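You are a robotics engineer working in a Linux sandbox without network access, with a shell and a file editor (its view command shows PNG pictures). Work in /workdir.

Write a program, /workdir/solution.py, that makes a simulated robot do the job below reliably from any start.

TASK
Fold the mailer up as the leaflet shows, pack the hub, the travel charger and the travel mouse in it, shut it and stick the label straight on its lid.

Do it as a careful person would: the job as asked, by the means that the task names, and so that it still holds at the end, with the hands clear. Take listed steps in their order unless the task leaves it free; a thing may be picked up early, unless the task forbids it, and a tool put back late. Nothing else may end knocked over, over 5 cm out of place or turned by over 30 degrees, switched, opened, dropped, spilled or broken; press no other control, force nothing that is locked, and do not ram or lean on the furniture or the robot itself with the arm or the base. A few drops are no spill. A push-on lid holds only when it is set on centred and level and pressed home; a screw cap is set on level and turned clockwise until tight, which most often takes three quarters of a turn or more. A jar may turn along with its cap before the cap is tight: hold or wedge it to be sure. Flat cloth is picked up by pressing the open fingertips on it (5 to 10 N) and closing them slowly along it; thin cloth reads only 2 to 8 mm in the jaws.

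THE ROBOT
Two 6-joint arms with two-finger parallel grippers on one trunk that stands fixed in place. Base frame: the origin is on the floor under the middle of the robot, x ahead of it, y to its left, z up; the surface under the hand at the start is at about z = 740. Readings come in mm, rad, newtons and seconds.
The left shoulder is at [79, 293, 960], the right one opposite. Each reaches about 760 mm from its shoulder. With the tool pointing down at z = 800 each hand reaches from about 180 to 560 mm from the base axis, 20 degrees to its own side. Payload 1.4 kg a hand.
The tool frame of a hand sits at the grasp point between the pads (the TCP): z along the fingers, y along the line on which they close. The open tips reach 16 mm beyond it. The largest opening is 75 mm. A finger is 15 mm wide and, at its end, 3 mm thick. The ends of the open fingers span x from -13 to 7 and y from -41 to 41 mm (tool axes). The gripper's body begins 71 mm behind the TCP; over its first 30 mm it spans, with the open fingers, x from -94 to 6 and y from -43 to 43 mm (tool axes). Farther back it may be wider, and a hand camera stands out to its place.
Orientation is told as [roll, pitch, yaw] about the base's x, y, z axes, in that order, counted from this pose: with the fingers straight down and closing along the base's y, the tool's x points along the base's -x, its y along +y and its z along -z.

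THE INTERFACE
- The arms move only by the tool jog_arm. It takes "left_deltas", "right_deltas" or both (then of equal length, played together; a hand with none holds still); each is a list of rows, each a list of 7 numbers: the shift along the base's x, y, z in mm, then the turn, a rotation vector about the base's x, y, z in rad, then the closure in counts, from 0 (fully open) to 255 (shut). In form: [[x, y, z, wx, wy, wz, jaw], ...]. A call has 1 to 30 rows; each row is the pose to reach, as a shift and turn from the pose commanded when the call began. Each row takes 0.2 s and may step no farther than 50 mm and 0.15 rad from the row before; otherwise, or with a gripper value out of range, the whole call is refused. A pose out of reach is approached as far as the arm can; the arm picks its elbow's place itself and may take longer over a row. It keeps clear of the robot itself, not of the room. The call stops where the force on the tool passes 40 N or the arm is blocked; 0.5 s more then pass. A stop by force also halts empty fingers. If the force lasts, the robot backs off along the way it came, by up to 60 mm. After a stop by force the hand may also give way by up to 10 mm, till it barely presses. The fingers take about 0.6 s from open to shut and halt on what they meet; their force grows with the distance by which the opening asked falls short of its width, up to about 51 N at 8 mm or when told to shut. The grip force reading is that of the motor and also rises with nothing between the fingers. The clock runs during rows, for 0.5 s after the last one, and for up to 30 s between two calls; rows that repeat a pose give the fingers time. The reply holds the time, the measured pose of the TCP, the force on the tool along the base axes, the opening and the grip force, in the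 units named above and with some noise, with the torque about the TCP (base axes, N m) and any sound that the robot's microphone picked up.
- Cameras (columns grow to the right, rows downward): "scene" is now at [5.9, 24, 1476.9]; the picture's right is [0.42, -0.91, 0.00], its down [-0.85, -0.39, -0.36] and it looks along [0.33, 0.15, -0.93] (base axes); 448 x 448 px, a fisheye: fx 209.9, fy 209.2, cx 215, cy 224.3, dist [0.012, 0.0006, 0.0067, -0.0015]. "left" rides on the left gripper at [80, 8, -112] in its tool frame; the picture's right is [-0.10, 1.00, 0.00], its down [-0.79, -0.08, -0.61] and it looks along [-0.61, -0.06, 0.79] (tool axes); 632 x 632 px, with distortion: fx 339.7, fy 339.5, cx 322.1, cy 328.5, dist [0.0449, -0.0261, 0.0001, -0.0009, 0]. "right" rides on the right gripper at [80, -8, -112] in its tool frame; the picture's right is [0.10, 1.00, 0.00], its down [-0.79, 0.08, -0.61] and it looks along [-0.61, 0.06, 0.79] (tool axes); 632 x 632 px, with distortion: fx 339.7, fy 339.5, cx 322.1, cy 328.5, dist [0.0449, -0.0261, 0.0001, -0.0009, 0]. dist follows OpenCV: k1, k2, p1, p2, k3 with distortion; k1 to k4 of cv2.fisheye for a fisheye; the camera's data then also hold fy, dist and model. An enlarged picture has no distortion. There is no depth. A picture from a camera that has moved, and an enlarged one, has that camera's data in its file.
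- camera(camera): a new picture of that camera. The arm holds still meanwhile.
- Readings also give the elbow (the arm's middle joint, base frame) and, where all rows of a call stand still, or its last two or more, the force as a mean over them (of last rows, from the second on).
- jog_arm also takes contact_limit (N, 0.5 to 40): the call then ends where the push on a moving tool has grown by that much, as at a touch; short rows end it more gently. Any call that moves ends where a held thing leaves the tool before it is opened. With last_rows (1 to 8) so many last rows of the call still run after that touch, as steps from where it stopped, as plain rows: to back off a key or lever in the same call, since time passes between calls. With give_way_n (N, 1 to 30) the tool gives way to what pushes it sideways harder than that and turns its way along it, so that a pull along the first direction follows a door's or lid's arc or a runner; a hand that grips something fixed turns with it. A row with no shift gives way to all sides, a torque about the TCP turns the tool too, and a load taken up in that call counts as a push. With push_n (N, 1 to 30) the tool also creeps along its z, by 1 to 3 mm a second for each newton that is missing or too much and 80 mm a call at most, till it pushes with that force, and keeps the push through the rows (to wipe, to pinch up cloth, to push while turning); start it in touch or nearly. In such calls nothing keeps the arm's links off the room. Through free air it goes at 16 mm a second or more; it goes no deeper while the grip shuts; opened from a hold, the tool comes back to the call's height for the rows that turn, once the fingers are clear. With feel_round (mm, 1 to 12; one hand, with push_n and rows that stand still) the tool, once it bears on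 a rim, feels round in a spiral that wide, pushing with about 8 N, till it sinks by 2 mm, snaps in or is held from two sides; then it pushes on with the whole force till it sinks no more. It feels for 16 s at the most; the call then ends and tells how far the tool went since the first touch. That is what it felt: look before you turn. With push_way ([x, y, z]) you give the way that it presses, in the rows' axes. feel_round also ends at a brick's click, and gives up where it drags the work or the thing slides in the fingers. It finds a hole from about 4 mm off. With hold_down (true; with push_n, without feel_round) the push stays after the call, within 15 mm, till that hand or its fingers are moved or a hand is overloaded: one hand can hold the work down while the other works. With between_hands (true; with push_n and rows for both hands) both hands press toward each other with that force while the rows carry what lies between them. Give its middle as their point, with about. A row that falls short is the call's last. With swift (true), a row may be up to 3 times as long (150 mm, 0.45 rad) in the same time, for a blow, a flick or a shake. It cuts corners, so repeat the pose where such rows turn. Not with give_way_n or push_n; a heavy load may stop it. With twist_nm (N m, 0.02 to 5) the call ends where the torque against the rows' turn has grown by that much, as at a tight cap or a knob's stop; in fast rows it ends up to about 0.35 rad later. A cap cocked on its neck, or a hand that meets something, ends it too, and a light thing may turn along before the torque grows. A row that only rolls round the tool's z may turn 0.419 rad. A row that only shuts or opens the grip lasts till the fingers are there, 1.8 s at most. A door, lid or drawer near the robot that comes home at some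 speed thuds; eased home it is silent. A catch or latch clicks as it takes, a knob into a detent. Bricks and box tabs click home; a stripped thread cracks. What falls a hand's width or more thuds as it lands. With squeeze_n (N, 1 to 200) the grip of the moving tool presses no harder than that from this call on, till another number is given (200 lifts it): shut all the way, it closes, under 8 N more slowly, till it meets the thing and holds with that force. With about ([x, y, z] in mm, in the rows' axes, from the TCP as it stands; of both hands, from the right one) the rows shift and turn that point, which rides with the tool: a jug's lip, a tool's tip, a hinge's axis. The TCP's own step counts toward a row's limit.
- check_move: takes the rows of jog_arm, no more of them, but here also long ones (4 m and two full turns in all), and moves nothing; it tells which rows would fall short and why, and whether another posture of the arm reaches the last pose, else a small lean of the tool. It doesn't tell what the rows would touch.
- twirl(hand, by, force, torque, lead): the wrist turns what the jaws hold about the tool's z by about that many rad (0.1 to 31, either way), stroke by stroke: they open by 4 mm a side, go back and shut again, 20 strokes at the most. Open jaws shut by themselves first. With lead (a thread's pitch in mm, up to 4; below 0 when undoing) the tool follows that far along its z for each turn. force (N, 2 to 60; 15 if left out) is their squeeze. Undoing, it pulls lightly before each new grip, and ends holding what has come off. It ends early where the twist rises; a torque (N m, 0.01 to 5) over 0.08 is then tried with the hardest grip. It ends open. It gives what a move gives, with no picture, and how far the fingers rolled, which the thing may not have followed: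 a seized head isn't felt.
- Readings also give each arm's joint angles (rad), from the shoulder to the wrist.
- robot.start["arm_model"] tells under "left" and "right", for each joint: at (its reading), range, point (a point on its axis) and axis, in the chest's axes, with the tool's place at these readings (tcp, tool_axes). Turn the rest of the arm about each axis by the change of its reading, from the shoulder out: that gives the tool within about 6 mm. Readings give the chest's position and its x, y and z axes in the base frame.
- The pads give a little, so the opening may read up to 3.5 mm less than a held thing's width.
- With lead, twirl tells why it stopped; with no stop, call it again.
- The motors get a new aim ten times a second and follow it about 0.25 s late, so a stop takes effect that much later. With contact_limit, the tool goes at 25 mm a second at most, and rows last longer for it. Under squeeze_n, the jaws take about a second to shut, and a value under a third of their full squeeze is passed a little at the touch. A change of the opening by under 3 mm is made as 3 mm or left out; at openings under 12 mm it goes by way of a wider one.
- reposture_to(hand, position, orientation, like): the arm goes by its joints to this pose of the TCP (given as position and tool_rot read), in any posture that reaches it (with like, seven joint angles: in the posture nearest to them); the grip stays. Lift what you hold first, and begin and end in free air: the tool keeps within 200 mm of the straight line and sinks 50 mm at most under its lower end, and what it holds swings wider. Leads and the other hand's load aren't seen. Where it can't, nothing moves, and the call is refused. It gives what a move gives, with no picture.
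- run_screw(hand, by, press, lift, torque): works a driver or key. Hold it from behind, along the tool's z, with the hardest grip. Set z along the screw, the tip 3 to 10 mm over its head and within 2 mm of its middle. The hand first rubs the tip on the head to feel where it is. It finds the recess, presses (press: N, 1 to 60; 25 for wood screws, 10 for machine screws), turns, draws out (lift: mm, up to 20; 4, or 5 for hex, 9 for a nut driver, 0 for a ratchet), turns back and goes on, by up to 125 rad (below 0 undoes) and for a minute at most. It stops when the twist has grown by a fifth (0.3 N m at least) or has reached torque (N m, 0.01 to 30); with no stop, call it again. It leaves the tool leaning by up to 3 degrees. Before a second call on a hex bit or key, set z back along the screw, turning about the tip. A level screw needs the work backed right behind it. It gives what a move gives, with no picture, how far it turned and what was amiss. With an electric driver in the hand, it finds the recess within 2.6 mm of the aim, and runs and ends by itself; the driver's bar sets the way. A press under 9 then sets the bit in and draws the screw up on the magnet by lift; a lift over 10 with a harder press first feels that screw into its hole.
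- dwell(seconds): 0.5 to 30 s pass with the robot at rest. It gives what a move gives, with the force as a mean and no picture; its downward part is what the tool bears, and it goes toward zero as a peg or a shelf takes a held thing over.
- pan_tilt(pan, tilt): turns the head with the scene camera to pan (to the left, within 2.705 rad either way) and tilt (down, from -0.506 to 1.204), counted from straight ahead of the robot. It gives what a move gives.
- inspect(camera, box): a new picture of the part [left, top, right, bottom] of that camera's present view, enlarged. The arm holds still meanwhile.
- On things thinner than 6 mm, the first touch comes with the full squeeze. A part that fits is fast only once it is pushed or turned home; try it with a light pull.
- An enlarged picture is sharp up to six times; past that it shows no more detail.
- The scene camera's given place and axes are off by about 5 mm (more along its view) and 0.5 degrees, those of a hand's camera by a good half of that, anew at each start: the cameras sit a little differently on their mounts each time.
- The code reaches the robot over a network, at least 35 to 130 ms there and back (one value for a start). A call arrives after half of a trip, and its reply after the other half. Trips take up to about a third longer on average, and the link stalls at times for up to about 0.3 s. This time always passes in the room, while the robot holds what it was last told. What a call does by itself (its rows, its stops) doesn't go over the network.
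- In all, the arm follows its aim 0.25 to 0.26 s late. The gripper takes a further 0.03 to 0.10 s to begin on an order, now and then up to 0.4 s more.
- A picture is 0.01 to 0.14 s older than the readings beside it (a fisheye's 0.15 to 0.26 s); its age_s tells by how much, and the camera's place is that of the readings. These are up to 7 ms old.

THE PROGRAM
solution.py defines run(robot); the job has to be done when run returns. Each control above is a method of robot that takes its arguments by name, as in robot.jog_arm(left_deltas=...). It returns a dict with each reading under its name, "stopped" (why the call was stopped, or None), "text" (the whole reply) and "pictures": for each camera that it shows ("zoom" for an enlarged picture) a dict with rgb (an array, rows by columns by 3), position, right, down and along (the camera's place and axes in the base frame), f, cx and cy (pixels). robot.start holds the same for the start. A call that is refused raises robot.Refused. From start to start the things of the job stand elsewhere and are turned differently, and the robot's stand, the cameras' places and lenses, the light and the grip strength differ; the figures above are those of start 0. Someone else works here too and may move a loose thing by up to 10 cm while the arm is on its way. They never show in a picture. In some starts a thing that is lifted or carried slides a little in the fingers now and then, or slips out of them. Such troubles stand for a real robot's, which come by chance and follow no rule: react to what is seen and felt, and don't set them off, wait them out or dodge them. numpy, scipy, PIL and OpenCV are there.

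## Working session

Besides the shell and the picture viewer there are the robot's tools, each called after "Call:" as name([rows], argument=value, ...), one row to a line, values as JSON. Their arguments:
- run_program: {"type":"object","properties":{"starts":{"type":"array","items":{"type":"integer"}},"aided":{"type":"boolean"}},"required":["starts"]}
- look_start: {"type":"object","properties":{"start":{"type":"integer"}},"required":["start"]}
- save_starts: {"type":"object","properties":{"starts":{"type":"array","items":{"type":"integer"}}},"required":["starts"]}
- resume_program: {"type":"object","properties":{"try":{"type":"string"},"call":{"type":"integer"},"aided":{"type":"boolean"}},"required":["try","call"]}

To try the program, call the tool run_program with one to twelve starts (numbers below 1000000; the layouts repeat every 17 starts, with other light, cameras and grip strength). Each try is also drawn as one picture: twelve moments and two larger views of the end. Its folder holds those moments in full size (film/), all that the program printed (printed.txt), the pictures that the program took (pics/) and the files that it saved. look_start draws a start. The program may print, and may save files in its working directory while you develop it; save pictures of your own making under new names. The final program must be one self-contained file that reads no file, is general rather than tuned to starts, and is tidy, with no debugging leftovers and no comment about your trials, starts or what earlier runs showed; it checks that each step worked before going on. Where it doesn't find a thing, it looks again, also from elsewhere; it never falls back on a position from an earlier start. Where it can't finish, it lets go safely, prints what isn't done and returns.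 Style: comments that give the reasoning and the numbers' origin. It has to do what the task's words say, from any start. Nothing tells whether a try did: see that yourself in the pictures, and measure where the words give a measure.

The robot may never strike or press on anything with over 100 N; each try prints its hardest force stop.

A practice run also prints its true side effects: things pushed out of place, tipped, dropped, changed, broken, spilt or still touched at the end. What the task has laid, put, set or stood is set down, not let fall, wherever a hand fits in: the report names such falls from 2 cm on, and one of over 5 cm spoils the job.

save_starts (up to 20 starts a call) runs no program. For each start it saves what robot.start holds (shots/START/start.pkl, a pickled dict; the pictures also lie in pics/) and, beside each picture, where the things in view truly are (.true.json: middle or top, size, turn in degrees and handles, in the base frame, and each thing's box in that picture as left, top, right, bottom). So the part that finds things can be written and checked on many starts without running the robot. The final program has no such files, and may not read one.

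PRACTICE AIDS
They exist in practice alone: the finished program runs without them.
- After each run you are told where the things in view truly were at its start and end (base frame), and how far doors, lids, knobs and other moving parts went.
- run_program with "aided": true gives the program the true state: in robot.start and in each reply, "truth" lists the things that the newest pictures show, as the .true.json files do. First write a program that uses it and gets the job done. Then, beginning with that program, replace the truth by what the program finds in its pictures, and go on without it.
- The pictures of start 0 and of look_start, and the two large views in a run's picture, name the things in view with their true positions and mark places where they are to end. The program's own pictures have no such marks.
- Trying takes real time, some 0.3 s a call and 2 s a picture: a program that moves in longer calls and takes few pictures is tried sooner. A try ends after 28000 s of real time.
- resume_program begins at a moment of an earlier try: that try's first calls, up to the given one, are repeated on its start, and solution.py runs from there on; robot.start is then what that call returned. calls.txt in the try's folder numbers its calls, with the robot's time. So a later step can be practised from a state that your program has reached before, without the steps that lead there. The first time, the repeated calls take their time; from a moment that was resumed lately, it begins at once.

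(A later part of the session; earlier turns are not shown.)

Call:
run_program(starts=[200,201,202,203,204,205,206,207,208,209,210,231])

```text
start 200: the program ran to its end; ended at 916 s after 572 calls; force stops 0; side effects: none; picture: runs/139_start200/film.png
truly, at the start (base frame, mm): mailer middle [428.0, 72.0, 741.0], turned -68.0 degrees; hub middle [637.0, 309.0, 748.0], turned -99.0 degrees; mailer inside top [431.0, 74.0, 743.0], turned -68.0 degrees; travel charger middle [435.0, -226.0, 751.0], turned -64.0 degrees; travel mouse middle [484.0, 335.0, 752.0], turned 107.0 degrees; label middle [588.0, -209.0, 815.0], turned -124.0 degrees; orange clip caddy middle [340.0, 450.0, 759.0], turned -84.0 degrees; mailer right front ear middle [397.0, -75.0, 741.0], turned to -0.0 degrees (shut 90.0, open 0.0); mailer front wall middle [349.0, 40.0, 741.0], turned to 0.0 degrees (shut 90.0, open 0.0); mailer right outer wall middle [477.0, -50.0, 741.0], turned to -0.0 degrees (shut 90.0, open 0.0); mailer left front ear middle [303.0, 156.0, 741.0], turned to -0.0 degrees (shut 90.0, open 0.0); mailer right wall top middle [489.0, -79.0, 741.0], turned to 0.0 degrees (shut 90.0, open 0.0); mailer right inner wall middle [501.0, -108.0, 741.0], turned to 0.0 degrees (shut 90.0, open 0.0); mailer left inner wall middle [354.0, 253.0, 741.0], turned to 0.0 degrees (shut 90.0, open 0.0); mailer left outer wall middle [378.0, 195.0, 741.0], turned to -0.0 degrees (shut 90.0, open 0.0); mailer right back ear middle [552.0, -12.0, 741.0], turned to 0.0 degrees (shut 90.0, open 0.0)
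truly, at the end (base frame, mm): mailer middle [355.0, -6.0, 741.0], turned -89.0 degrees; travel charger middle [344.0, -50.0, 754.0], turned -90.0 degrees; label middle [356.0, -26.0, 801.0], turned -90.0 degrees; orange clip caddy middle [340.0, 450.0, 759.0], turned -84.0 degrees; mailer right wall top middle [357.0, -106.0, 799.0], turned to 81.1 degrees (shut 90.0, open 0.0); mailer left wall top middle [354.0, 94.0, 799.0], turned to 80.8 degrees (shut 90.0, open 0.0); mailer right front ear middle [325.0, -107.0, 769.0], turned to 89.5 degrees (shut 90.0, open 0.0); mailer right outer wall middle [357.0, -109.0, 770.0], turned to 89.6 degrees (shut 90.0, open 0.0); mailer left front ear middle [322.0, 94.0, 769.0], turned to 89.5 degrees (shut 90.0, open 0.0); mailer right lid wing middle [355.0, -98.0, 778.0], turned to 90.2 degrees (shut 90.0, open 0.0); mailer right inner wall middle [357.0, -102.0, 772.0], turned to 98.1 degrees (shut 90.0, open 0.0); mailer left outer wall middle [354.0, 98.0, 770.0], turned to 89.6 degrees (shut 90.0, open 0.0); mailer left inner wall middle [354.0, 90.0, 772.0], turned to 98.4 degrees (shut 90.0, open 0.0); mailer left lid wing middle [353.0, 85.0, 778.0], turned to 92.3 degrees (shut 90.0, open 0.0); mailer left back ear middle [385.0, 95.0, 768.0], turned to 89.5 degrees (shut 90.0, open 0.0)
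truly, parts that move: mailer right front ear turns from 90 (shut) to 0 (open) degrees: -0 at the start, -14.4 to 155.4 on the way, 89.5 at the end; mailer front wall turns from 90 (shut) to 0 (open) degrees: 0 at the start, 0 to 149.3 on the way, 89.1 at the end; mailer right outer wall turns from 90 (shut) to 0 (open) degrees: -0 at the start, -0 to 90.5 on the way, 89.6 at the end; mailer left front ear turns from 90 (shut) to 0 (open) degrees: -0 at the start, -31.4 to 149.1 on the way, 89.5 at the end; mailer right wall top turns from 90 (shut) to 0 (open) degrees: 0 at the start, -0.2 to 99 on the way, 81.1 at the end; mailer right inner wall turns from 90 (shut) to 0 (open) degrees: 0 at the start, 0 to 108.1 on the way, 98.1 at the end; mailer left inner wall turns from 90 (shut) to 0 (open) degrees: 0 at the start, 0 to 109.5 on the way, 98.4 at the end; mailer left outer wall turns from 90 (shut) to 0 (open) degrees: -0 at the start, -0 to 90.5 on the way, 89.6 at the end
The mailer is folded, packed, shut and labelled.

start 201: the program ran to its end; ended at 1083 s after 637 calls; force stops 0; side effects: none; picture: runs/139_start201/film.png
truly, at the start (base frame, mm): mailer middle [370.0, -189.0, 741.0], turned -98.0 degrees; hub middle [529.0, 223.0, 748.0], turned -122.0 degrees; mailer inside top [373.0, -190.0, 743.0], turned -98.0 degrees; travel charger middle [465.0, -383.0, 751.0], turned 99.0 degrees; travel mouse middle [532.0, 74.0, 752.0], turned -38.0 degrees; label middle [628.0, -420.0, 815.0], turned -96.0 degrees; orange clip caddy middle [290.0, 250.0, 759.0], turned -84.0 degrees; mailer right front ear middle [269.0, -301.0, 741.0], turned to -0.0 degrees (shut 90.0, open 0.0); mailer right outer wall middle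 [351.0, -320.0, 741.0], turned to -0.0 degrees (shut 90.0, open 0.0); mailer front wall middle [286.0, -177.0, 741.0], turned to 0.0 degrees (shut 90.0, open 0.0); mailer right wall top middle [347.0, -351.0, 741.0], turned to 0.0 degrees (shut 90.0, open 0.0); mailer right inner wall middle [343.0, -382.0, 741.0], turned to 0.0 degrees (shut 90.0, open 0.0); mailer right back ear middle [435.0, -324.0, 741.0], turned to 0.0 degrees (shut 90.0, open 0.0); mailer back wall middle [454.0, -201.0, 741.0], turned to -0.0 degrees (shut 90.0, open 0.0); mailer left front ear middle [304.0, -54.0, 741.0], turned to -0.0 degrees (shut 90.0, open 0.0); mailer left outer wall middle [388.0, -58.0, 741.0], turned to -0.0 degrees (shut 90.0, open 0.0)
truly, at the end (base frame, mm): mailer middle [351.0, -23.0, 741.0], turned -90.0 degrees; travel charger middle [339.0, -68.0, 754.0], turned 89.0 degrees; label middle [350.0, -46.0, 801.0], turned -89.0 degrees; orange clip caddy middle [290.0, 250.0, 759.0], turned -84.0 degrees; mailer right wall top middle [351.0, -124.0, 799.0], turned to 80.2 degrees (shut 90.0, open 0.0); mailer right front ear middle [319.0, -124.0, 769.0], turned to 89.5 degrees (shut 90.0, open 0.0); mailer right outer wall middle [351.0, -127.0, 770.0], turned to 89.6 degrees (shut 90.0, open 0.0); mailer right lid wing middle [350.0, -115.0, 778.0], turned to 90.0 degrees (shut 90.0, open 0.0); mailer right inner wall middle [351.0, -120.0, 772.0], turned to 99.0 degrees (shut 90.0, open 0.0); grooved post middle [545.0, 700.0, 876.0], turned -90.0 degrees; mailer left wall top middle [350.0, 77.0, 799.0], turned to 80.1 degrees (shut 90.0, open 0.0); mailer left front ear middle [318.0, 77.0, 769.0], turned to 89.5 degrees (shut 90.0, open 0.0); mailer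 left outer wall middle [350.0, 80.0, 770.0], turned to 89.6 degrees (shut 90.0, open 0.0)
truly, parts that move: mailer right front ear turns from 90 (shut) to 0 (open) degrees: -0 at the start, -29.3 to 151.4 on the way, 89.5 at the end; mailer right outer wall turns from 90 (shut) to 0 (open) degrees: -0 at the start, -0.1 to 90.5 on the way, 89.6 at the end; mailer front wall turns from 90 (shut) to 0 (open) degrees: 0 at the start, -0.5 to 148.8 on the way, 89.1 at the end; mailer right wall top turns from 90 (shut) to 0 (open) degrees: 0 at the start, -0.2 to 99.2 on the way, 80.2 at the end; mailer right inner wall turns from 90 (shut) to 0 (open) degrees: 0 at the start, 0 to 115.1 on the way, 99 at the end; mailer right back ear turns from 90 (shut) to 0 (open) degrees: 0 at the start, -1 to 146.6 on the way, 89.5 at the end; mailer back wall turns from 90 (shut) to 0 (open) degrees: -0 at the start, -1.8 to 91.4 on the way, 91.3 at the end; mailer left front ear turns from 90 (shut) to 0 (open) degrees: -0 at the start, -13.6 to 154.8 on the way, 89.5 at the end
The mailer is folded, packed, shut and labelled.

start 202: the program ran to its end; ended at 1147 s after 759 calls; force stops 0; side effects: none; picture: runs/139_start202/film.png
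truly, at the start (base frame, mm): mailer middle [440.0, -98.0, 741.0], turned 162.0 degrees; hub middle [528.0, 287.0, 748.0], turned 153.0 degrees; mailer inside top [439.0, -102.0, 743.0], turned 162.0 degrees; travel charger middle [486.0, -411.0, 751.0], turned 11.0 degrees; travel mouse middle [326.0, 215.0, 752.0], turned -22.0 degrees; label middle [600.0, -354.0, 815.0], turned -86.0 degrees; mailer right lid wing middle [281.0, -225.0, 741.0], turned to 0.0 degrees (shut 90.0, open 0.0); mailer lid middle [388.0, -259.0, 741.0], turned to -0.0 degrees (shut 90.0, open 0.0); mailer right back ear middle [296.0, -140.0, 741.0], turned to 0.0 degrees (shut 90.0, open 0.0); mailer tuck flap middle [364.0, -335.0, 741.0], turned to -0.0 degrees (shut 90.0, open 0.0); mailer back wall middle [414.0, -180.0, 741.0], turned to -0.0 degrees (shut 90.0, open 0.0); mailer right front ear middle [347.0, 20.0, 741.0], turned to -0.0 degrees (shut 90.0, open 0.0); mailer right inner wall middle [255.0, -38.0, 741.0], turned to 0.0 degrees (shut 90.0, open 0.0); mailer right wall top middle [284.0, -48.0, 741.0], turned to 0.0 degrees (shut 90.0, open 0.0); mailer right outer wall middle [315.0, -58.0, 741.0], turned to -0.0 degrees (shut 90.0, open 0.0); mailer left lid wing middle [496.0, -294.0, 741.0], turned to 0.0 degrees (shut 90.0, open 0.0)
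truly, at the end (base frame, mm): mailer middle [356.0, -7.0, 741.0], turned -84.0 degrees; label middle [357.0, -28.0, 801.0], turned -85.0 degrees; orange clip caddy middle [290.0, 350.0, 759.0], turned -84.0 degrees; mailer right wall top middle [366.0, -107.0, 799.0], turned to 80.0 degrees (shut 90.0, open 0.0); mailer right front ear middle [334.0, -110.0, 769.0], turned to 89.5 degrees (shut 90.0, open 0.0); mailer left wall top middle [346.0, 92.0, 799.0], turned to 81.5 degrees (shut 90.0, open 0.0); mailer right outer wall middle [366.0, -110.0, 770.0], turned to 89.6 degrees (shut 90.0, open 0.0); mailer right lid wing middle [364.0, -99.0, 778.0], turned to 89.0 degrees (shut 90.0, open 0.0); mailer right inner wall middle [366.0, -103.0, 772.0], turned to 99.2 degrees (shut 90.0, open 0.0); mailer left front ear middle [314.0, 89.0, 769.0], turned to 89.5 degrees (shut 90.0, open 0.0); mailer left outer wall middle [346.0, 96.0, 770.0], turned to 89.6 degrees (shut 90.0, open 0.0); mailer left inner wall middle [346.0, 89.0, 771.0], turned to 97.7 degrees (shut 90.0, open 0.0); mailer left lid wing middle [346.0, 83.0, 778.0], turned to 92.4 degrees (shut 90.0, open 0.0); mailer left back ear middle [377.0, 95.0, 768.0], turned to 89.5 degrees (shut 90.0, open 0.0)
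truly, parts that move: mailer right lid wing turns from 90 (shut) to 0 (open) degrees: 0 at the start, -3.8 to 150.4 on the way, 89 at the end; mailer lid turns from 90 (shut) to 0 (open) degrees: -0 at the start, -23.7 to 88.4 on the way, 87.9 at the end; mailer right back ear turns from 90 (shut) to 0 (open) degrees: 0 at the start, -1 to 148.3 on the way, 89.5 at the end; mailer tuck flap turns from 90 (shut) to 0 (open) degrees: -0 at the start, -0 to 112 on the way, 91.7 at the end; mailer back wall turns from 90 (shut) to 0 (open) degrees: -0 at the start, -0.5 to 91.4 on the way, 91.3 at the end; mailer right front ear turns from 90 (shut) to 0 (open) degrees: -0 at the start, -29.9 to 151.1 on the way, 89.5 at the end; mailer right inner wall turns from 90 (shut) to 0 (open) degrees: 0 at the start, 0 to 110 on the way, 99.2 at the end; mailer right wall top turns from 90 (shut) to 0 (open) degrees: 0 at the start, -0.1 to 99.1 on the way, 80 at the end
Trying again, as the label hasn't come off its feeder.
The mailer is folded, packed, shut and labelled.

start 203: the program ran to its end; ended at 897 s after 533 calls; force stops 0; side effects: none; picture: runs/139_start203/film.png
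truly, at the start (base frame, mm): mailer middle [478.0, -76.0, 741.0], turned -122.0 degrees; hub middle [546.0, 299.0, 748.0], turned -76.0 degrees; mailer inside top [482.0, -78.0, 743.0], turned -122.0 degrees; travel charger middle [448.0, -389.0, 751.0], turned 128.0 degrees; travel mouse middle [392.0, 235.0, 752.0], turned 4.0 degrees; label middle [644.0, -365.0, 815.0], turned -122.0 degrees; mailer right front ear middle [341.0, -138.0, 741.0], turned to -0.0 degrees (shut 90.0, open 0.0); mailer right wall top middle [392.0, -215.0, 741.0], turned to 0.0 degrees (shut 90.0, open 0.0); mailer right outer wall middle [408.0, -188.0, 741.0], turned to -0.0 degrees (shut 90.0, open 0.0); mailer right inner wall middle [375.0, -242.0, 741.0], turned to 0.0 degrees (shut 90.0, open 0.0); mailer right back ear middle [483.0, -226.0, 741.0], turned to 0.0 degrees (shut 90.0, open 0.0); mailer front wall middle [406.0, -31.0, 741.0], turned to 0.0 degrees (shut 90.0, open 0.0); mailer left front ear middle [473.0, 74.0, 741.0], turned to -0.0 degrees (shut 90.0, open 0.0); mailer back wall middle [551.0, -121.0, 741.0], turned to -0.0 degrees (shut 90.0, open 0.0); mailer right lid wing middle [562.0, -261.0, 741.0], turned to 0.0 degrees (shut 90.0, open 0.0); mailer left outer wall middle [548.0, 36.0, 741.0], turned to -0.0 degrees (shut 90.0, open 0.0)
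truly, at the end (base frame, mm): mailer middle [360.0, 9.0, 741.0], turned -88.0 degrees; label middle [357.0, -14.0, 801.0], turned -88.0 degrees; orange clip caddy middle [390.0, 350.0, 759.0], turned -84.0 degrees; mailer left wall top middle [357.0, 110.0, 799.0], turned to 80.0 degrees (shut 90.0, open 0.0); mailer left front ear middle [325.0, 109.0, 769.0], turned to 89.5 degrees (shut 90.0, open 0.0); mailer right wall top middle [363.0, -91.0, 799.0], turned to 80.2 degrees (shut 90.0, open 0.0); mailer left outer wall middle [357.0, 113.0, 770.0], turned to 89.6 degrees (shut 90.0, open 0.0); mailer left inner wall middle [358.0, 106.0, 772.0], turned to 99.1 degrees (shut 90.0, open 0.0); mailer left lid wing middle [357.0, 101.0, 778.0], turned to 92.1 degrees (shut 90.0, open 0.0); mailer right front ear middle [331.0, -92.0, 769.0], turned to 89.5 degrees (shut 90.0, open 0.0); mailer right outer wall middle [363.0, -94.0, 770.0], turned to 89.6 degrees (shut 90.0, open 0.0); mailer left back ear middle [388.0, 110.0, 768.0], turned to 89.5 degrees (shut 90.0, open 0.0); mailer right inner wall middle [363.0, -87.0, 772.0], turned to 99.0 degrees (shut 90.0, open 0.0); mailer right lid wing middle [362.0, -82.0, 778.0], turned to 92.8 degrees (shut 90.0, open 0.0)
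truly, parts that move: mailer right front ear turns from 90 (shut) to 0 (open) degrees: -0 at the start, -34.9 to 150.2 on the way, 89.5 at the end; mailer right wall top turns from 90 (shut) to 0 (open) degrees: 0 at the start, -0.2 to 98.6 on the way, 80.2 at the end; mailer right outer wall turns from 90 (shut) to 0 (open) degrees: -0 at the start, -0 to 90.4 on the way, 89.6 at the end; mailer right inner wall turns from 90 (shut) to 0 (open) degrees: 0 at the start, 0 to 109.1 on the way, 99 at the end; mailer right back ear turns from 90 (shut) to 0 (open) degrees: 0 at the start, -1 to 147.7 on the way, 89.5 at the end; mailer front wall turns from 90 (shut) to 0 (open) degrees: 0 at the start, -0.1 to 150.2 on the way, 89.1 at the end; mailer left front ear turns from 90 (shut) to 0 (open) degrees: -0 at the start, -15.9 to 156.2 on the way, 89.5 at the end; mailer back wall turns from 90 (shut) to 0 (open) degrees: -0 at the start, -2.5 to 91.4 on the way, 91.3 at the end
The mailer is folded, packed, shut and labelled.

start 204: the program ran to its end; ended at 939 s after 548 calls; force stops 0; side effects: none; picture: runs/139_start204/film.png
truly, at the start (base frame, mm): mailer middle [472.0, 66.0, 741.0], turned 54.0 degrees; hub middle [414.0, 405.0, 748.0], turned -14.0 degrees; mailer inside top [469.0, 69.0, 743.0], turned 54.0 degrees; travel charger middle [306.0, -187.0, 751.0], turned -113.0 degrees; travel mouse middle [601.0, 321.0, 752.0], turned -124.0 degrees; label middle [531.0, -356.0, 815.0], turned -105.0 degrees; mailer left inner wall middle [358.0, -91.0, 741.0], turned to 0.0 degrees (shut 90.0, open 0.0); mailer left wall top middle [376.0, -66.0, 741.0], turned to 0.0 degrees (shut 90.0, open 0.0); mailer left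 back ear middle [331.0, 15.0, 741.0], turned to 0.0 degrees (shut 90.0, open 0.0); mailer left outer wall middle [395.0, -40.0, 741.0], turned to -0.0 degrees (shut 90.0, open 0.0); mailer tuck flap middle [272.0, 212.0, 741.0], turned to -0.0 degrees (shut 90.0, open 0.0); mailer lid middle [336.0, 165.0, 741.0], turned to -0.0 degrees (shut 90.0, open 0.0); mailer left lid wing middle [269.0, 75.0, 741.0], turned to 0.0 degrees (shut 90.0, open 0.0); mailer back wall middle [404.0, 116.0, 741.0], turned to -0.0 degrees (shut 90.0, open 0.0); mailer right lid wing middle [402.0, 257.0, 741.0], turned to 0.0 degrees (shut 90.0, open 0.0); mailer left front ear middle [467.0, -84.0, 741.0], turned to -0.0 degrees (shut 90.0, open 0.0)
truly, at the end (base frame, mm): mailer middle [357.0, -6.0, 741.0], turned -89.0 degrees; label middle [358.0, -29.0, 801.0], turned -90.0 degrees; orange clip caddy middle [290.0, 400.0, 759.0], turned -84.0 degrees; label feeder middle [554.0, -370.0, 777.0], turned -97.0 degrees; mailer right wall top middle [359.0, -106.0, 799.0], turned to 80.8 degrees (shut 90.0, open 0.0); mailer right front ear middle [327.0, -106.0, 769.0], turned to 89.5 degrees (shut 90.0, open 0.0); mailer right outer wall middle [359.0, -109.0, 770.0], turned to 89.6 degrees (shut 90.0, open 0.0); mailer right lid wing middle [357.0, -98.0, 778.0], turned to 90.1 degrees (shut 90.0, open 0.0); mailer right inner wall middle [359.0, -102.0, 772.0], turned to 98.4 degrees (shut 90.0, open 0.0); mailer left wall top middle [355.0, 94.0, 799.0], turned to 80.6 degrees (shut 90.0, open 0.0); mailer left front ear middle [323.0, 94.0, 769.0], turned to 89.5 degrees (shut 90.0, open 0.0); mailer left outer wall middle [355.0, 98.0, 770.0], turned to 89.6 degrees (shut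 90.0, open 0.0); mailer left lid wing middle [354.0, 86.0, 778.0], turned to 90.5 degrees (shut 90.0, open 0.0); mailer left inner wall middle [355.0, 91.0, 772.0], turned to 98.5 degrees (shut 90.0, open 0.0); mailer left back ear middle [386.0, 95.0, 768.0], turned to 89.5 degrees (shut 90.0, open 0.0)
truly, parts that move: mailer left inner wall turns from 90 (shut) to 0 (open) degrees: 0 at the start, 0 to 106.1 on the way, 98.5 at the end; mailer left wall top turns from 90 (shut) to 0 (open) degrees: 0 at the start, -0.2 to 99.1 on the way, 80.6 at the end; mailer left back ear turns from 90 (shut) to 0 (open) degrees: 0 at the start, -5.2 to 149.4 on the way, 89.5 at the end; mailer left outer wall turns from 90 (shut) to 0 (open) degrees: -0 at the start, -0.1 to 90.5 on the way, 89.6 at the end; mailer tuck flap turns from 90 (shut) to 0 (open) degrees: -0 at the start, -0.4 to 113.8 on the way, 91.6 at the end; mailer lid turns from 90 (shut) to 0 (open) degrees: -0 at the start, -25.4 to 88.3 on the way, 87.9 at the end; mailer left lid wing turns from 90 (shut) to 0 (open) degrees: 0 at the start, -3.8 to 152.7 on the way, 90.5 at the end; mailer back wall turns from 90 (shut) to 0 (open) degrees: -0 at the start, -1 to 91.4 on the way, 91.3 at the end
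The mailer is folded, packed, shut and labelled.

start 205: the program ran to its end; ended at 1179 s after 781 calls; force stops 0; side effects: none; picture: runs/139_start205/film.png
truly, at the start (base frame, mm): mailer middle [419.0, 37.0, 741.0], turned -91.0 degrees; hub middle [558.0, 264.0, 748.0], turned -106.0 degrees; mailer inside top [423.0, 37.0, 743.0], turned -91.0 degrees; travel charger middle [346.0, -249.0, 751.0], turned -26.0 degrees; travel mouse middle [473.0, 427.0, 752.0], turned -119.0 degrees; label middle [657.0, -173.0, 815.0], turned -52.0 degrees; mailer left front ear middle [337.0, 163.0, 741.0], turned to -0.0 degrees (shut 90.0, open 0.0); mailer left wall top middle [421.0, 201.0, 741.0], turned to 0.0 degrees (shut 90.0, open 0.0); mailer left inner wall middle [422.0, 232.0, 741.0], turned to 0.0 degrees (shut 90.0, open 0.0); mailer left outer wall middle [421.0, 169.0, 741.0], turned to -0.0 degrees (shut 90.0, open 0.0); mailer right front ear middle [333.0, -86.0, 741.0], turned to -0.0 degrees (shut 90.0, open 0.0); mailer right outer wall middle [417.0, -95.0, 741.0], turned to -0.0 degrees (shut 90.0, open 0.0); mailer right wall top middle [416.0, -127.0, 741.0], turned to 0.0 degrees (shut 90.0, open 0.0); mailer right inner wall middle [416.0, -158.0, 741.0], turned to 0.0 degrees (shut 90.0, open 0.0); mailer front wall middle [334.0, 38.0, 741.0], turned to 0.0 degrees (shut 90.0, open 0.0); mailer left back ear middle [504.0, 161.0, 741.0], turned to 0.0 degrees (shut 90.0, open 0.0)
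truly, at the end (base frame, mm): mailer middle [362.0, -3.0, 741.0], turned -89.0 degrees; hub middle [399.0, -45.0, 751.0], turned 91.0 degrees; mailer inside top [366.0, -3.0, 743.0], turned -89.0 degrees; travel charger middle [349.0, -47.0, 754.0], turned -90.0 degrees; travel mouse middle [368.0, 41.0, 755.0], turned -88.0 degrees; label middle [657.0, -173.0, 815.0], turned -52.0 degrees; orange clip caddy middle [340.0, 450.0, 759.0], turned -84.0 degrees; mailer left lid wing middle [391.0, 89.0, 852.0], turned to 91.0 degrees (shut 90.0, open 0.0); mailer right lid wing middle [393.0, -99.0, 852.0], turned to 79.4 degrees (shut 90.0, open 0.0); mailer right wall top middle [363.0, -104.0, 799.0], turned to 85.0 degrees (shut 90.0, open 0.0); mailer right front ear middle [331.0, -104.0, 769.0], turned to 89.5 degrees (shut 90.0, open 0.0); mailer left outer wall middle [360.0, 100.0, 770.0], turned to 89.5 degrees (shut 90.0, open 0.0); mailer right outer wall middle [363.0, -107.0, 770.0], turned to 89.5 degrees (shut 90.0, open 0.0); mailer right inner wall middle [363.0, -100.0, 771.0], turned to 94.3 degrees (shut 90.0, open 0.0)
truly, parts that move: mailer left front ear turns from 90 (shut) to 0 (open) degrees: -0 at the start, -43.5 to 154.8 on the way, 89.5 at the end; mailer left wall top turns from 90 (shut) to 0 (open) degrees: 0 at the start, -0.1 to 98.8 on the way, 81.9 at the end; mailer left inner wall turns from 90 (shut) to 0 (open) degrees: 0 at the start, 0 to 109.5 on the way, 96.4 at the end; mailer left outer wall turns from 90 (shut) to 0 (open) degrees: -0 at the start, -0.1 to 90.4 on the way, 89.5 at the end; mailer right front ear turns from 90 (shut) to 0 (open) degrees: -0 at the start, -19.8 to 148.2 on the way, 89.5 at the end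; mailer right outer wall turns from 90 (shut) to 0 (open) degrees: -0 at the start, -0.1 to 90.4 on the way, 89.5 at the end; mailer right wall top turns from 90 (shut) to 0 (open) degrees: 0 at the start, -0.2 to 98.5 on the way, 85 at the end; mailer right inner wall turns from 90 (shut) to 0 (open) degrees: 0 at the start, 0 to 108.3 on the way, 94.3 at the end
Trying again, as a move ended early (out of reach).
Trying again, as a move ended early (out of reach).
Trying again, as a move ended early (out of reach).
Stopped, as a move ended early (out of reach). Not done: the lid's flaps, shutting the lid, the label.

start 206: the program ran to its end; ended at 1055 s after 684 calls; force stops 0; side effects: none; picture: runs/139_start206/film.png
truly, at the start (base frame, mm): mailer middle [435.0, 22.0, 741.0], turned 164.0 degrees; hub middle [351.0, 223.0, 748.0], turned -82.0 degrees; mailer inside top [434.0, 18.0, 743.0], turned 164.0 degrees; travel charger middle [322.0, -296.0, 751.0], turned -152.0 degrees; travel mouse middle [535.0, 248.0, 752.0], turned -135.0 degrees; label middle [488.0, -443.0, 815.0], turned -71.0 degrees; mailer right lid wing middle [280.0, -111.0, 741.0], turned to 0.0 degrees (shut 90.0, open 0.0); mailer right inner wall middle [247.0, 74.0, 741.0], turned to 0.0 degrees (shut 90.0, open 0.0); mailer right wall top middle [277.0, 66.0, 741.0], turned to 0.0 degrees (shut 90.0, open 0.0); mailer right outer wall middle [308.0, 57.0, 741.0], turned to -0.0 degrees (shut 90.0, open 0.0); mailer tuck flap middle [367.0, -217.0, 741.0], turned to -0.0 degrees (shut 90.0, open 0.0); mailer lid middle [389.0, -141.0, 741.0], turned to -0.0 degrees (shut 90.0, open 0.0); mailer right front ear middle [337.0, 136.0, 741.0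], turned to -0.0 degrees (shut 90.0, open 0.0); mailer right back ear middle [292.0, -25.0, 741.0], turned to 0.0 degrees (shut 90.0, open 0.0); mailer back wall middle [412.0, -60.0, 741.0], turned to -0.0 degrees (shut 90.0, open 0.0); mailer front wall middle [458.0, 103.0, 741.0], turned to 0.0 degrees (shut 90.0, open 0.0)
truly, at the end (base frame, mm): mailer middle [390.0, -1.0, 741.0], turned -65.0 degrees; label middle [400.0, -24.0, 801.0], turned -66.0 degrees; orange clip caddy middle [290.0, 350.0, 759.0], turned -84.0 degrees; label feeder middle [517.0, -428.0, 777.0], turned -76.0 degrees; mailer left wall top middle [348.0, 90.0, 799.0], turned to 81.0 degrees (shut 90.0, open 0.0); mailer left outer wall middle [346.0, 93.0, 770.0], turned to 89.6 degrees (shut 90.0, open 0.0); mailer right front ear middle [403.0, -106.0, 769.0], turned to 89.5 degrees (shut 90.0, open 0.0); mailer left back ear middle [376.0, 103.0, 768.0], turned to 89.5 degrees (shut 90.0, open 0.0); mailer left inner wall middle [349.0, 86.0, 772.0], turned to 98.2 degrees (shut 90.0, open 0.0); mailer left lid wing middle [351.0, 81.0, 778.0], turned to 93.2 degrees (shut 90.0, open 0.0); mailer right wall top middle [432.0, -92.0, 799.0], turned to 80.5 degrees (shut 90.0, open 0.0); mailer left front ear middle [319.0, 76.0, 769.0], turned to 89.5 degrees (shut 90.0, open 0.0)
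truly, parts that move: mailer right lid wing turns from 90 (shut) to 0 (open) degrees: 0 at the start, -2.7 to 153 on the way, 90.1 at the end; mailer right inner wall turns from 90 (shut) to 0 (open) degrees: 0 at the start, 0 to 109.4 on the way, 98.7 at the end; mailer right wall top turns from 90 (shut) to 0 (open) degrees: 0 at the start, -0.2 to 99.1 on the way, 80.5 at the end; mailer right outer wall turns from 90 (shut) to 0 (open) degrees: -0 at the start, -0 to 90.5 on the way, 89.6 at the end; mailer tuck flap turns from 90 (shut) to 0 (open) degrees: -0 at the start, -0.4 to 112.7 on the way, 91.7 at the end; mailer lid turns from 90 (shut) to 0 (open) degrees: -0 at the start, -24.3 to 88.3 on the way, 87.9 at the end; mailer right front ear turns from 90 (shut) to 0 (open) degrees: -0 at the start, -30.7 to 149.2 on the way, 89.5 at the end; mailer right back ear turns from 90 (shut) to 0 (open) degrees: 0 at the start, -1.1 to 147.6 on the way, 89.5 at the end
The mailer is folded, packed, shut and labelled.

start 207: the program ran to its end; ended at 1124 s after 751 calls; force stops 0; side effects: none; picture: runs/139_start207/film.png
truly, at the start (base frame, mm): mailer middle [315.0, -21.0, 741.0], turned -85.0 degrees; hub middle [334.0, 278.0, 748.0], turned 172.0 degrees; mailer inside top [319.0, -21.0, 743.0], turned -85.0 degrees; travel charger middle [288.0, -392.0, 751.0], turned -67.0 degrees; travel mouse middle [526.0, 177.0, 752.0], turned -99.0 degrees; label middle [393.0, -411.0, 815.0], turned -112.0 degrees; mailer right inner wall middle [332.0, -215.0, 741.0], turned to 0.0 degrees (shut 90.0, open 0.0); mailer right wall top middle [329.0, -184.0, 741.0], turned to 0.0 degrees (shut 90.0, open 0.0); mailer right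 outer wall middle [327.0, -153.0, 741.0], turned to -0.0 degrees (shut 90.0, open 0.0); mailer left front ear middle [220.0, 96.0, 741.0], turned to -0.0 degrees (shut 90.0, open 0.0); mailer left outer wall middle [303.0, 110.0, 741.0], turned to -0.0 degrees (shut 90.0, open 0.0); mailer front wall middle [230.0, -29.0, 741.0], turned to 0.0 degrees (shut 90.0, open 0.0); mailer left wall top middle [300.0, 142.0, 741.0], turned to 0.0 degrees (shut 90.0, open 0.0); mailer right back ear middle [409.0, -138.0, 741.0], turned to 0.0 degrees (shut 90.0, open 0.0); mailer right front ear middle [243.0, -153.0, 741.0], turned to -0.0 degrees (shut 90.0, open 0.0); mailer left inner wall middle [297.0, 173.0, 741.0], turned to 0.0 degrees (shut 90.0, open 0.0)
truly, at the end (base frame, mm): mailer middle [356.0, -11.0, 741.0], turned -90.0 degrees; travel charger middle [344.0, -55.0, 754.0], turned 90.0 degrees; label middle [354.0, -34.0, 801.0], turned -91.0 degrees; orange clip caddy middle [290.0, 350.0, 759.0], turned -84.0 degrees; label feeder middle [415.0, -424.0, 777.0], turned -106.0 degrees; mailer right wall top middle [356.0, -111.0, 799.0], turned to 80.7 degrees (shut 90.0, open 0.0); mailer right front ear middle [324.0, -111.0, 769.0], turned to 89.5 degrees (shut 90.0, open 0.0); mailer left wall top middle [357.0, 90.0, 799.0], turned to 79.9 degrees (shut 90.0, open 0.0); mailer right outer wall middle [356.0, -114.0, 770.0], turned to 89.6 degrees (shut 90.0, open 0.0); mailer right lid wing middle [355.0, -103.0, 778.0], turned to 88.9 degrees (shut 90.0, open 0.0); mailer right inner wall middle [356.0, -107.0, 772.0], turned to 98.5 degrees (shut 90.0, open 0.0); mailer left front ear middle [325.0, 89.0, 769.0], turned to 89.5 degrees (shut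 90.0, open 0.0); mailer left outer wall middle [357.0, 93.0, 770.0], turned to 89.6 degrees (shut 90.0, open 0.0); mailer left inner wall middle [357.0, 86.0, 772.0], turned to 99.3 degrees (shut 90.0, open 0.0); mailer left lid wing middle [356.0, 80.0, 778.0], turned to 94.7 degrees (shut 90.0, open 0.0); mailer left back ear middle [388.0, 89.0, 768.0], turned to 89.5 degrees (shut 90.0, open 0.0)
truly, parts that move: mailer right inner wall turns from 90 (shut) to 0 (open) degrees: 0 at the start, 0 to 109 on the way, 98.5 at the end; mailer right wall top turns from 90 (shut) to 0 (open) degrees: 0 at the start, -0.1 to 99.1 on the way, 80.7 at the end; mailer right outer wall turns from 90 (shut) to 0 (open) degrees: -0 at the start, -0.1 to 90.4 on the way, 89.6 at the end; mailer left front ear turns from 90 (shut) to 0 (open) degrees: -0 at the start, -13.9 to 153.3 on the way, 89.5 at the end; mailer left outer wall turns from 90 (shut) to 0 (open) degrees: -0 at the start, -0 to 90.5 on the way, 89.6 at the end; mailer front wall turns from 90 (shut) to 0 (open) degrees: 0 at the start, -0.7 to 149.1 on the way, 89.1 at the end; mailer left wall top turns from 90 (shut) to 0 (open) degrees: 0 at the start, -0.2 to 98.9 on the way, 79.9 at the end; mailer right back ear turns from 90 (shut) to 0 (open) degrees: 0 at the start, -1 to 148.5 on the way, 89.5 at the end
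The mailer is folded, packed, shut and labelled.

start 208: the program ran to its end; ended at 1140 s after 666 calls; force stops 0; side effects: none; picture: runs/139_start208/film.png
truly, at the start (base frame, mm): mailer middle [394.0, -4.0, 741.0], turned -104.0 degrees; hub middle [432.0, 314.0, 748.0], turned 101.0 degrees; mailer inside top [397.0, -5.0, 743.0], turned -104.0 degrees; travel charger middle [374.0, -386.0, 751.0], turned -171.0 degrees; travel mouse middle [529.0, 340.0, 752.0], turned -67.0 degrees; label middle [494.0, -256.0, 815.0], turned -119.0 degrees; mailer right front ear middle [282.0, -105.0, 741.0], turned to -0.0 degrees (shut 90.0, open 0.0); mailer left front ear middle [343.0, 137.0, 741.0], turned to -0.0 degrees (shut 90.0, open 0.0); mailer right outer wall middle [361.0, -132.0, 741.0], turned to -0.0 degrees (shut 90.0, open 0.0); mailer right wall top middle [354.0, -163.0, 741.0], turned to 0.0 degrees (shut 90.0, open 0.0); mailer right inner wall middle [346.0, -194.0, 741.0], turned to 0.0 degrees (shut 90.0, open 0.0); mailer front wall middle [311.0, 16.0, 741.0], turned to 0.0 degrees (shut 90.0, open 0.0); mailer left outer wall middle [426.0, 124.0, 741.0], turned to -0.0 degrees (shut 90.0, open 0.0); mailer left wall top middle [433.0, 155.0, 741.0], turned to 0.0 degrees (shut 90.0, open 0.0); mailer right back ear middle [444.0, -146.0, 741.0], turned to 0.0 degrees (shut 90.0, open 0.0); mailer left inner wall middle [441.0, 185.0, 741.0], turned to 0.0 degrees (shut 90.0, open 0.0)
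truly, at the end (base frame, mm): mailer middle [356.0, -8.0, 741.0], turned -90.0 degrees; label middle [357.0, -28.0, 801.0], turned -90.0 degrees; orange clip caddy middle [340.0, 400.0, 759.0], turned -84.0 degrees; label feeder middle [512.0, -279.0, 777.0], turned -109.0 degrees; mailer right wall top middle [356.0, -108.0, 799.0], turned to 80.3 degrees (shut 90.0, open 0.0); mailer right front ear middle [324.0, -108.0, 769.0], turned to 89.5 degrees (shut 90.0, open 0.0); mailer right outer wall middle [356.0, -111.0, 770.0], turned to 89.6 degrees (shut 90.0, open 0.0); mailer left wall top middle [356.0, 92.0, 799.0], turned to 81.1 degrees (shut 90.0, open 0.0); mailer right lid wing middle [355.0, -100.0, 778.0], turned to 90.1 degrees (shut 90.0, open 0.0); mailer right inner wall middle [356.0, -104.0, 772.0], turned to 98.9 degrees (shut 90.0, open 0.0); mailer left front ear middle [324.0, 92.0, 769.0], turned to 89.5 degrees (shut 90.0, open 0.0); mailer left outer wall middle [356.0, 96.0, 770.0], turned to 89.6 degrees (shut 90.0, open 0.0); mailer left inner wall middle [356.0, 89.0, 772.0], turned to 98.1 degrees (shut 90.0, open 0.0); mailer left lid wing middle [355.0, 83.0, 778.0], turned to 92.0 degrees (shut 90.0, open 0.0); mailer left back ear middle [387.0, 92.0, 768.0], turned to 89.5 degrees (shut 90.0, open 0.0)
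truly, parts that move: mailer right front ear turns from 90 (shut) to 0 (open) degrees: -0 at the start, -13 to 147.7 on the way, 89.5 at the end; mailer left front ear turns from 90 (shut) to 0 (open) degrees: -0 at the start, -28.3 to 155.2 on the way, 89.5 at the end; mailer right outer wall turns from 90 (shut) to 0 (open) degrees: -0 at the start, -0 to 90.4 on the way, 89.6 at the end; mailer right wall top turns from 90 (shut) to 0 (open) degrees: 0 at the start, -0.2 to 98.8 on the way, 80.3 at the end; mailer right inner wall turns from 90 (shut) to 0 (open) degrees: 0 at the start, 0 to 111.9 on the way, 98.9 at the end; mailer front wall turns from 90 (shut) to 0 (open) degrees: 0 at the start, -0.1 to 148.5 on the way, 89.1 at the end; mailer left outer wall turns from 90 (shut) to 0 (open) degrees: -0 at the start, -0.1 to 90.5 on the way, 89.6 at the end; mailer left wall top turns from 90 (shut) to 0 (open) degrees: 0 at the start, -0.2 to 99 on the way, 81.1 at the end
The mailer is folded, packed, shut and labelled.

start 209: the program ran to its end; ended at 1082 s after 658 calls; force stops 0; side effects: none; picture: runs/139_start209/film.png
truly, at the start (base frame, mm): mailer middle [480.0, 81.0, 741.0], turned 146.0 degrees; hub middle [422.0, 402.0, 748.0], turned 172.0 degrees; mailer inside top [477.0, 78.0, 743.0], turned 146.0 degrees; travel charger middle [316.0, -321.0, 751.0], turned -165.0 degrees; travel mouse middle [503.0, 289.0, 752.0], turned 77.0 degrees; label middle [515.0, -237.0, 815.0], turned -97.0 degrees; mailer right wall top middle [343.0, 172.0, 741.0], turned to 0.0 degrees (shut 90.0, open 0.0); mailer tuck flap middle [342.0, -126.0, 741.0], turned to -0.0 degrees (shut 90.0, open 0.0); mailer right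 inner wall middle [317.0, 189.0, 741.0], turned to 0.0 degrees (shut 90.0, open 0.0); mailer right back ear middle [329.0, 80.0, 741.0], turned to 0.0 degrees (shut 90.0, open 0.0); mailer right outer wall middle [370.0, 154.0, 741.0], turned to -0.0 degrees (shut 90.0, open 0.0); mailer lid middle [386.0, -59.0, 741.0], turned to -0.0 degrees (shut 90.0, open 0.0); mailer right lid wing middle [292.0, 2.0, 741.0], turned to 0.0 degrees (shut 90.0, open 0.0); mailer back wall middle [432.0, 10.0, 741.0], turned to -0.0 degrees (shut 90.0, open 0.0); mailer right front ear middle [422.0, 220.0, 741.0], turned to -0.0 degrees (shut 90.0, open 0.0); mailer left lid wing middle [480.0, -123.0, 741.0], turned to 0.0 degrees (shut 90.0, open 0.0)
truly, at the end (base frame, mm): mailer middle [359.0, -10.0, 741.0], turned -89.0 degrees; label middle [361.0, -33.0, 801.0], turned -89.0 degrees; orange clip caddy middle [290.0, 400.0, 759.0], turned -84.0 degrees; mailer right wall top middle [361.0, -110.0, 799.0], turned to 80.3 degrees (shut 90.0, open 0.0); mailer right front ear middle [329.0, -110.0, 769.0], turned to 89.5 degrees (shut 90.0, open 0.0); mailer right outer wall middle [361.0, -113.0, 770.0], turned to 89.6 degrees (shut 90.0, open 0.0); mailer left wall top middle [358.0, 90.0, 799.0], turned to 81.0 degrees (shut 90.0, open 0.0); mailer right lid wing middle [360.0, -102.0, 778.0], turned to 89.9 degrees (shut 90.0, open 0.0); mailer right inner wall middle [361.0, -106.0, 772.0], turned to 98.8 degrees (shut 90.0, open 0.0); label feeder middle [541.0, -248.0, 777.0], turned -89.0 degrees; mailer left front ear middle [326.0, 90.0, 769.0], turned to 89.5 degrees (shut 90.0, open 0.0); mailer left outer wall middle [358.0, 94.0, 770.0], turned to 89.6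 degrees (shut 90.0, open 0.0); mailer left inner wall middle [358.0, 87.0, 772.0], turned to 98.2 degrees (shut 90.0, open 0.0); mailer left lid wing middle [357.0, 81.0, 778.0], turned to 92.3 degrees (shut 90.0, open 0.0); mailer left back ear middle [389.0, 91.0, 768.0], turned to 89.5 degrees (shut 90.0, open 0.0)
truly, parts that move: mailer right wall top turns from 90 (shut) to 0 (open) degrees: 0 at the start, -0.2 to 99.1 on the way, 80.3 at the end; mailer tuck flap turns from 90 (shut) to 0 (open) degrees: -0 at the start, -0 to 113.4 on the way, 91.6 at the end; mailer right inner wall turns from 90 (shut) to 0 (open) degrees: 0 at the start, 0 to 107.7 on the way, 98.8 at the end; mailer right back ear turns from 90 (shut) to 0 (open) degrees: 0 at the start, -1.1 to 148.7 on the way, 89.5 at the end; mailer right outer wall turns from 90 (shut) to 0 (open) degrees: -0 at the start, -0 to 90.5 on the way, 89.6 at the end; mailer lid turns from 90 (shut) to 0 (open) degrees: -0 at the start, -24.7 to 88.3 on the way, 87.9 at the end; mailer right lid wing turns from 90 (shut) to 0 (open) degrees: 0 at the start, -3.2 to 151.6 on the way, 89.9 at the end; mailer back wall turns from 90 (shut) to 0 (open) degrees: -0 at the start, -1.4 to 91.4 on the way, 91.3 at the end
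The mailer is folded, packed, shut and labelled.

start 210: the program ran to its end; ended at 1077 s after 624 calls; force stops 0; side effects: none; picture: runs/139_start210/film.png
truly, at the start (base frame, mm): mailer middle [457.0, -67.0, 741.0], turned -159.0 degrees; hub middle [565.0, 141.0, 748.0], turned -79.0 degrees; mailer inside top [459.0, -71.0, 743.0], turned -159.0 degrees; travel charger middle [391.0, -544.0, 751.0], turned 140.0 degrees; travel mouse middle [327.0, 118.0, 752.0], turned -66.0 degrees; label middle [643.0, -379.0, 815.0], turned -118.0 degrees; mailer right lid wing middle [414.0, -266.0, 741.0], turned to 0.0 degrees (shut 90.0, open 0.0); mailer right back ear middle [371.0, -190.0, 741.0], turned to 0.0 degrees (shut 90.0, open 0.0); mailer right inner wall middle [275.0, -138.0, 741.0], turned to 0.0 degrees (shut 90.0, open 0.0); mailer right wall top middle [304.0, -127.0, 741.0], turned to 0.0 degrees (shut 90.0, open 0.0); mailer right outer wall middle [334.0, -115.0, 741.0], turned to -0.0 degrees (shut 90.0, open 0.0); mailer right front ear middle [310.0, -35.0, 741.0], turned to -0.0 degrees (shut 90.0, open 0.0); mailer lid middle [518.0, -224.0, 741.0], turned to -0.0 degrees (shut 90.0, open 0.0); mailer back wall middle [488.0, -146.0, 741.0], turned to -0.0 degrees (shut 90.0, open 0.0); mailer front wall middle [426.0, 12.0, 741.0], turned to 0.0 degrees (shut 90.0, open 0.0); mailer tuck flap middle [548.0, -298.0, 741.0], turned to -0.0 degrees (shut 90.0, open 0.0)
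truly, at the end (base frame, mm): mailer middle [355.0, 23.0, 741.0], turned -84.0 degrees; label middle [358.0, 1.0, 801.0], turned -84.0 degrees; orange clip caddy middle [340.0, 250.0, 759.0], turned -84.0 degrees; mailer left wall top middle [345.0, 123.0, 799.0], turned to 79.8 degrees (shut 90.0, open 0.0); mailer left front ear middle [313.0, 120.0, 769.0], turned to 89.5 degrees (shut 90.0, open 0.0); mailer left outer wall middle [345.0, 126.0, 770.0], turned to 89.6 degrees (shut 90.0, open 0.0); mailer left inner wall middle [346.0, 119.0, 772.0], turned to 99.4 degrees (shut 90.0, open 0.0); mailer left lid wing middle [345.0, 113.0, 778.0], turned to 93.6 degrees (shut 90.0, open 0.0); mailer left back ear middle [376.0, 126.0, 768.0], turned to 89.5 degrees (shut 90.0, open 0.0); mailer right wall top middle [366.0, -76.0, 799.0], turned to 81.3 degrees (shut 90.0, open 0.0); mailer right front ear middle [334.0, -80.0, 769.0], turned to 89.5 degrees (shut 90.0, open 0.0); mailer right outer wall middle [366.0, -80.0, 770.0], turned to 89.6 degrees (shut 90.0, open 0.0); mailer right lid wing middle [364.0, -68.0, 778.0], turned to 90.1 degrees (shut 90.0, open 0.0); mailer right inner wall middle [365.0, -73.0, 772.0], turned to 97.9 degrees (shut 90.0, open 0.0)
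truly, parts that move: mailer right lid wing turns from 90 (shut) to 0 (open) degrees: 0 at the start, -5.1 to 153.6 on the way, 90.1 at the end; mailer right back ear turns from 90 (shut) to 0 (open) degrees: 0 at the start, -5.2 to 145.4 on the way, 89.5 at the end; mailer right inner wall turns from 90 (shut) to 0 (open) degrees: 0 at the start, 0 to 102.8 on the way, 97.9 at the end; mailer right wall top turns from 90 (shut) to 0 (open) degrees: 0 at the start, -0.2 to 98.7 on the way, 81.3 at the end; mailer right outer wall turns from 90 (shut) to 0 (open) degrees: -0 at the start, -0.2 to 90.4 on the way, 89.6 at the end; mailer right front ear turns from 90 (shut) to 0 (open) degrees: -0 at the start, -23.6 to 155.6 on the way, 89.5 at the end; mailer lid turns from 90 (shut) to 0 (open) degrees: -0 at the start, -23.2 to 88.4 on the way, 87.9 at the end; mailer back wall turns from 90 (shut) to 0 (open) degrees: -0 at the start, -1.5 to 91.4 on the way, 91.3 at the end
The mailer is folded, packed, shut and labelled.

start 231: the program ran to its end; ended at 1256 s after 819 calls; force stops 0; side effects: none; picture: runs/139_start231/film.png
truly, at the start (base frame, mm): mailer middle [463.0, -139.0, 741.0], turned 34.0 degrees; hub middle [600.0, 290.0, 748.0], turned -77.0 degrees; mailer inside top [461.0, -135.0, 743.0], turned 34.0 degrees; travel charger middle [447.0, -354.0, 751.0], turned 97.0 degrees; travel mouse middle [408.0, 263.0, 752.0], turned 101.0 degrees; label middle [676.0, -366.0, 815.0], turned -73.0 degrees; mailer tuck flap middle [324.0, 67.0, 741.0], turned to -0.0 degrees (shut 90.0, open 0.0); mailer left lid wing middle [275.0, -61.0, 741.0], turned to 0.0 degrees (shut 90.0, open 0.0); mailer lid middle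 [369.0, 1.0, 741.0], turned to -0.0 degrees (shut 90.0, open 0.0); mailer back wall middle [416.0, -68.0, 741.0], turned to -0.0 degrees (shut 90.0, open 0.0); mailer right lid wing middle [462.0, 65.0, 741.0], turned to 0.0 degrees (shut 90.0, open 0.0); mailer left back ear middle [313.0, -139.0, 741.0], turned to 0.0 degrees (shut 90.0, open 0.0); mailer right back ear middle [520.0, 0.0, 741.0], turned to 0.0 degrees (shut 90.0, open 0.0); mailer left inner wall middle [301.0, -248.0, 741.0], turned to 0.0 degrees (shut 90.0, open 0.0); mailer left outer wall middle [354.0, -213.0, 741.0], turned to -0.0 degrees (shut 90.0, open 0.0); mailer left wall top middle [327.0, -230.0, 741.0], turned to -0.0 degrees (shut 90.0, open 0.0)
truly, at the end (base frame, mm): mailer middle [370.0, -41.0, 741.0], turned -89.0 degrees; travel charger middle [359.0, -86.0, 754.0], turned 91.0 degrees; label middle [371.0, -62.0, 801.0], turned -89.0 degrees; orange clip caddy middle [390.0, 350.0, 759.0], turned -84.0 degrees; mailer right wall top middle [372.0, -141.0, 799.0], turned to 80.4 degrees (shut 90.0, open 0.0); mailer right front ear middle [340.0, -142.0, 769.0], turned to 89.5 degrees (shut 90.0, open 0.0); mailer right outer wall middle [372.0, -145.0, 770.0], turned to 89.6 degrees (shut 90.0, open 0.0); mailer right lid wing middle [371.0, -133.0, 778.0], turned to 90.7 degrees (shut 90.0, open 0.0); mailer right inner wall middle [372.0, -138.0, 772.0], turned to 98.7 degrees (shut 90.0, open 0.0); mailer left wall top middle [368.0, 59.0, 799.0], turned to 81.2 degrees (shut 90.0, open 0.0)
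truly, parts that move: mailer tuck flap turns from 90 (shut) to 0 (open) degrees: -0 at the start, -0 to 113 on the way, 91.7 at the end; mailer left lid wing turns from 90 (shut) to 0 (open) degrees: 0 at the start, -5.8 to 155.8 on the way, 92.3 at the end; mailer lid turns from 90 (shut) to 0 (open) degrees: -0 at the start, -24.2 to 88.3 on the way, 87.9 at the end; mailer back wall turns from 90 (shut) to 0 (open) degrees: -0 at the start, -1.5 to 91.4 on the way, 91.3 at the end; mailer right lid wing turns from 90 (shut) to 0 (open) degrees: 0 at the start, -1.6 to 155.2 on the way, 90.7 at the end; mailer left back ear turns from 90 (shut) to 0 (open) degrees: 0 at the start, -4.9 to 147.3 on the way, 89.5 at the end; mailer right back ear turns from 90 (shut) to 0 (open) degrees: 0 at the start, -1 to 147.6 on the way, 89.5 at the end; mailer left inner wall turns from 90 (shut) to 0 (open) degrees: 0 at the start, 0 to 106.7 on the way, 98 at the end
Trying again, as the table's edge can't be found.
Trying again, as the table's edge can't be found.
The mailer is folded, packed, shut and labelled.
```

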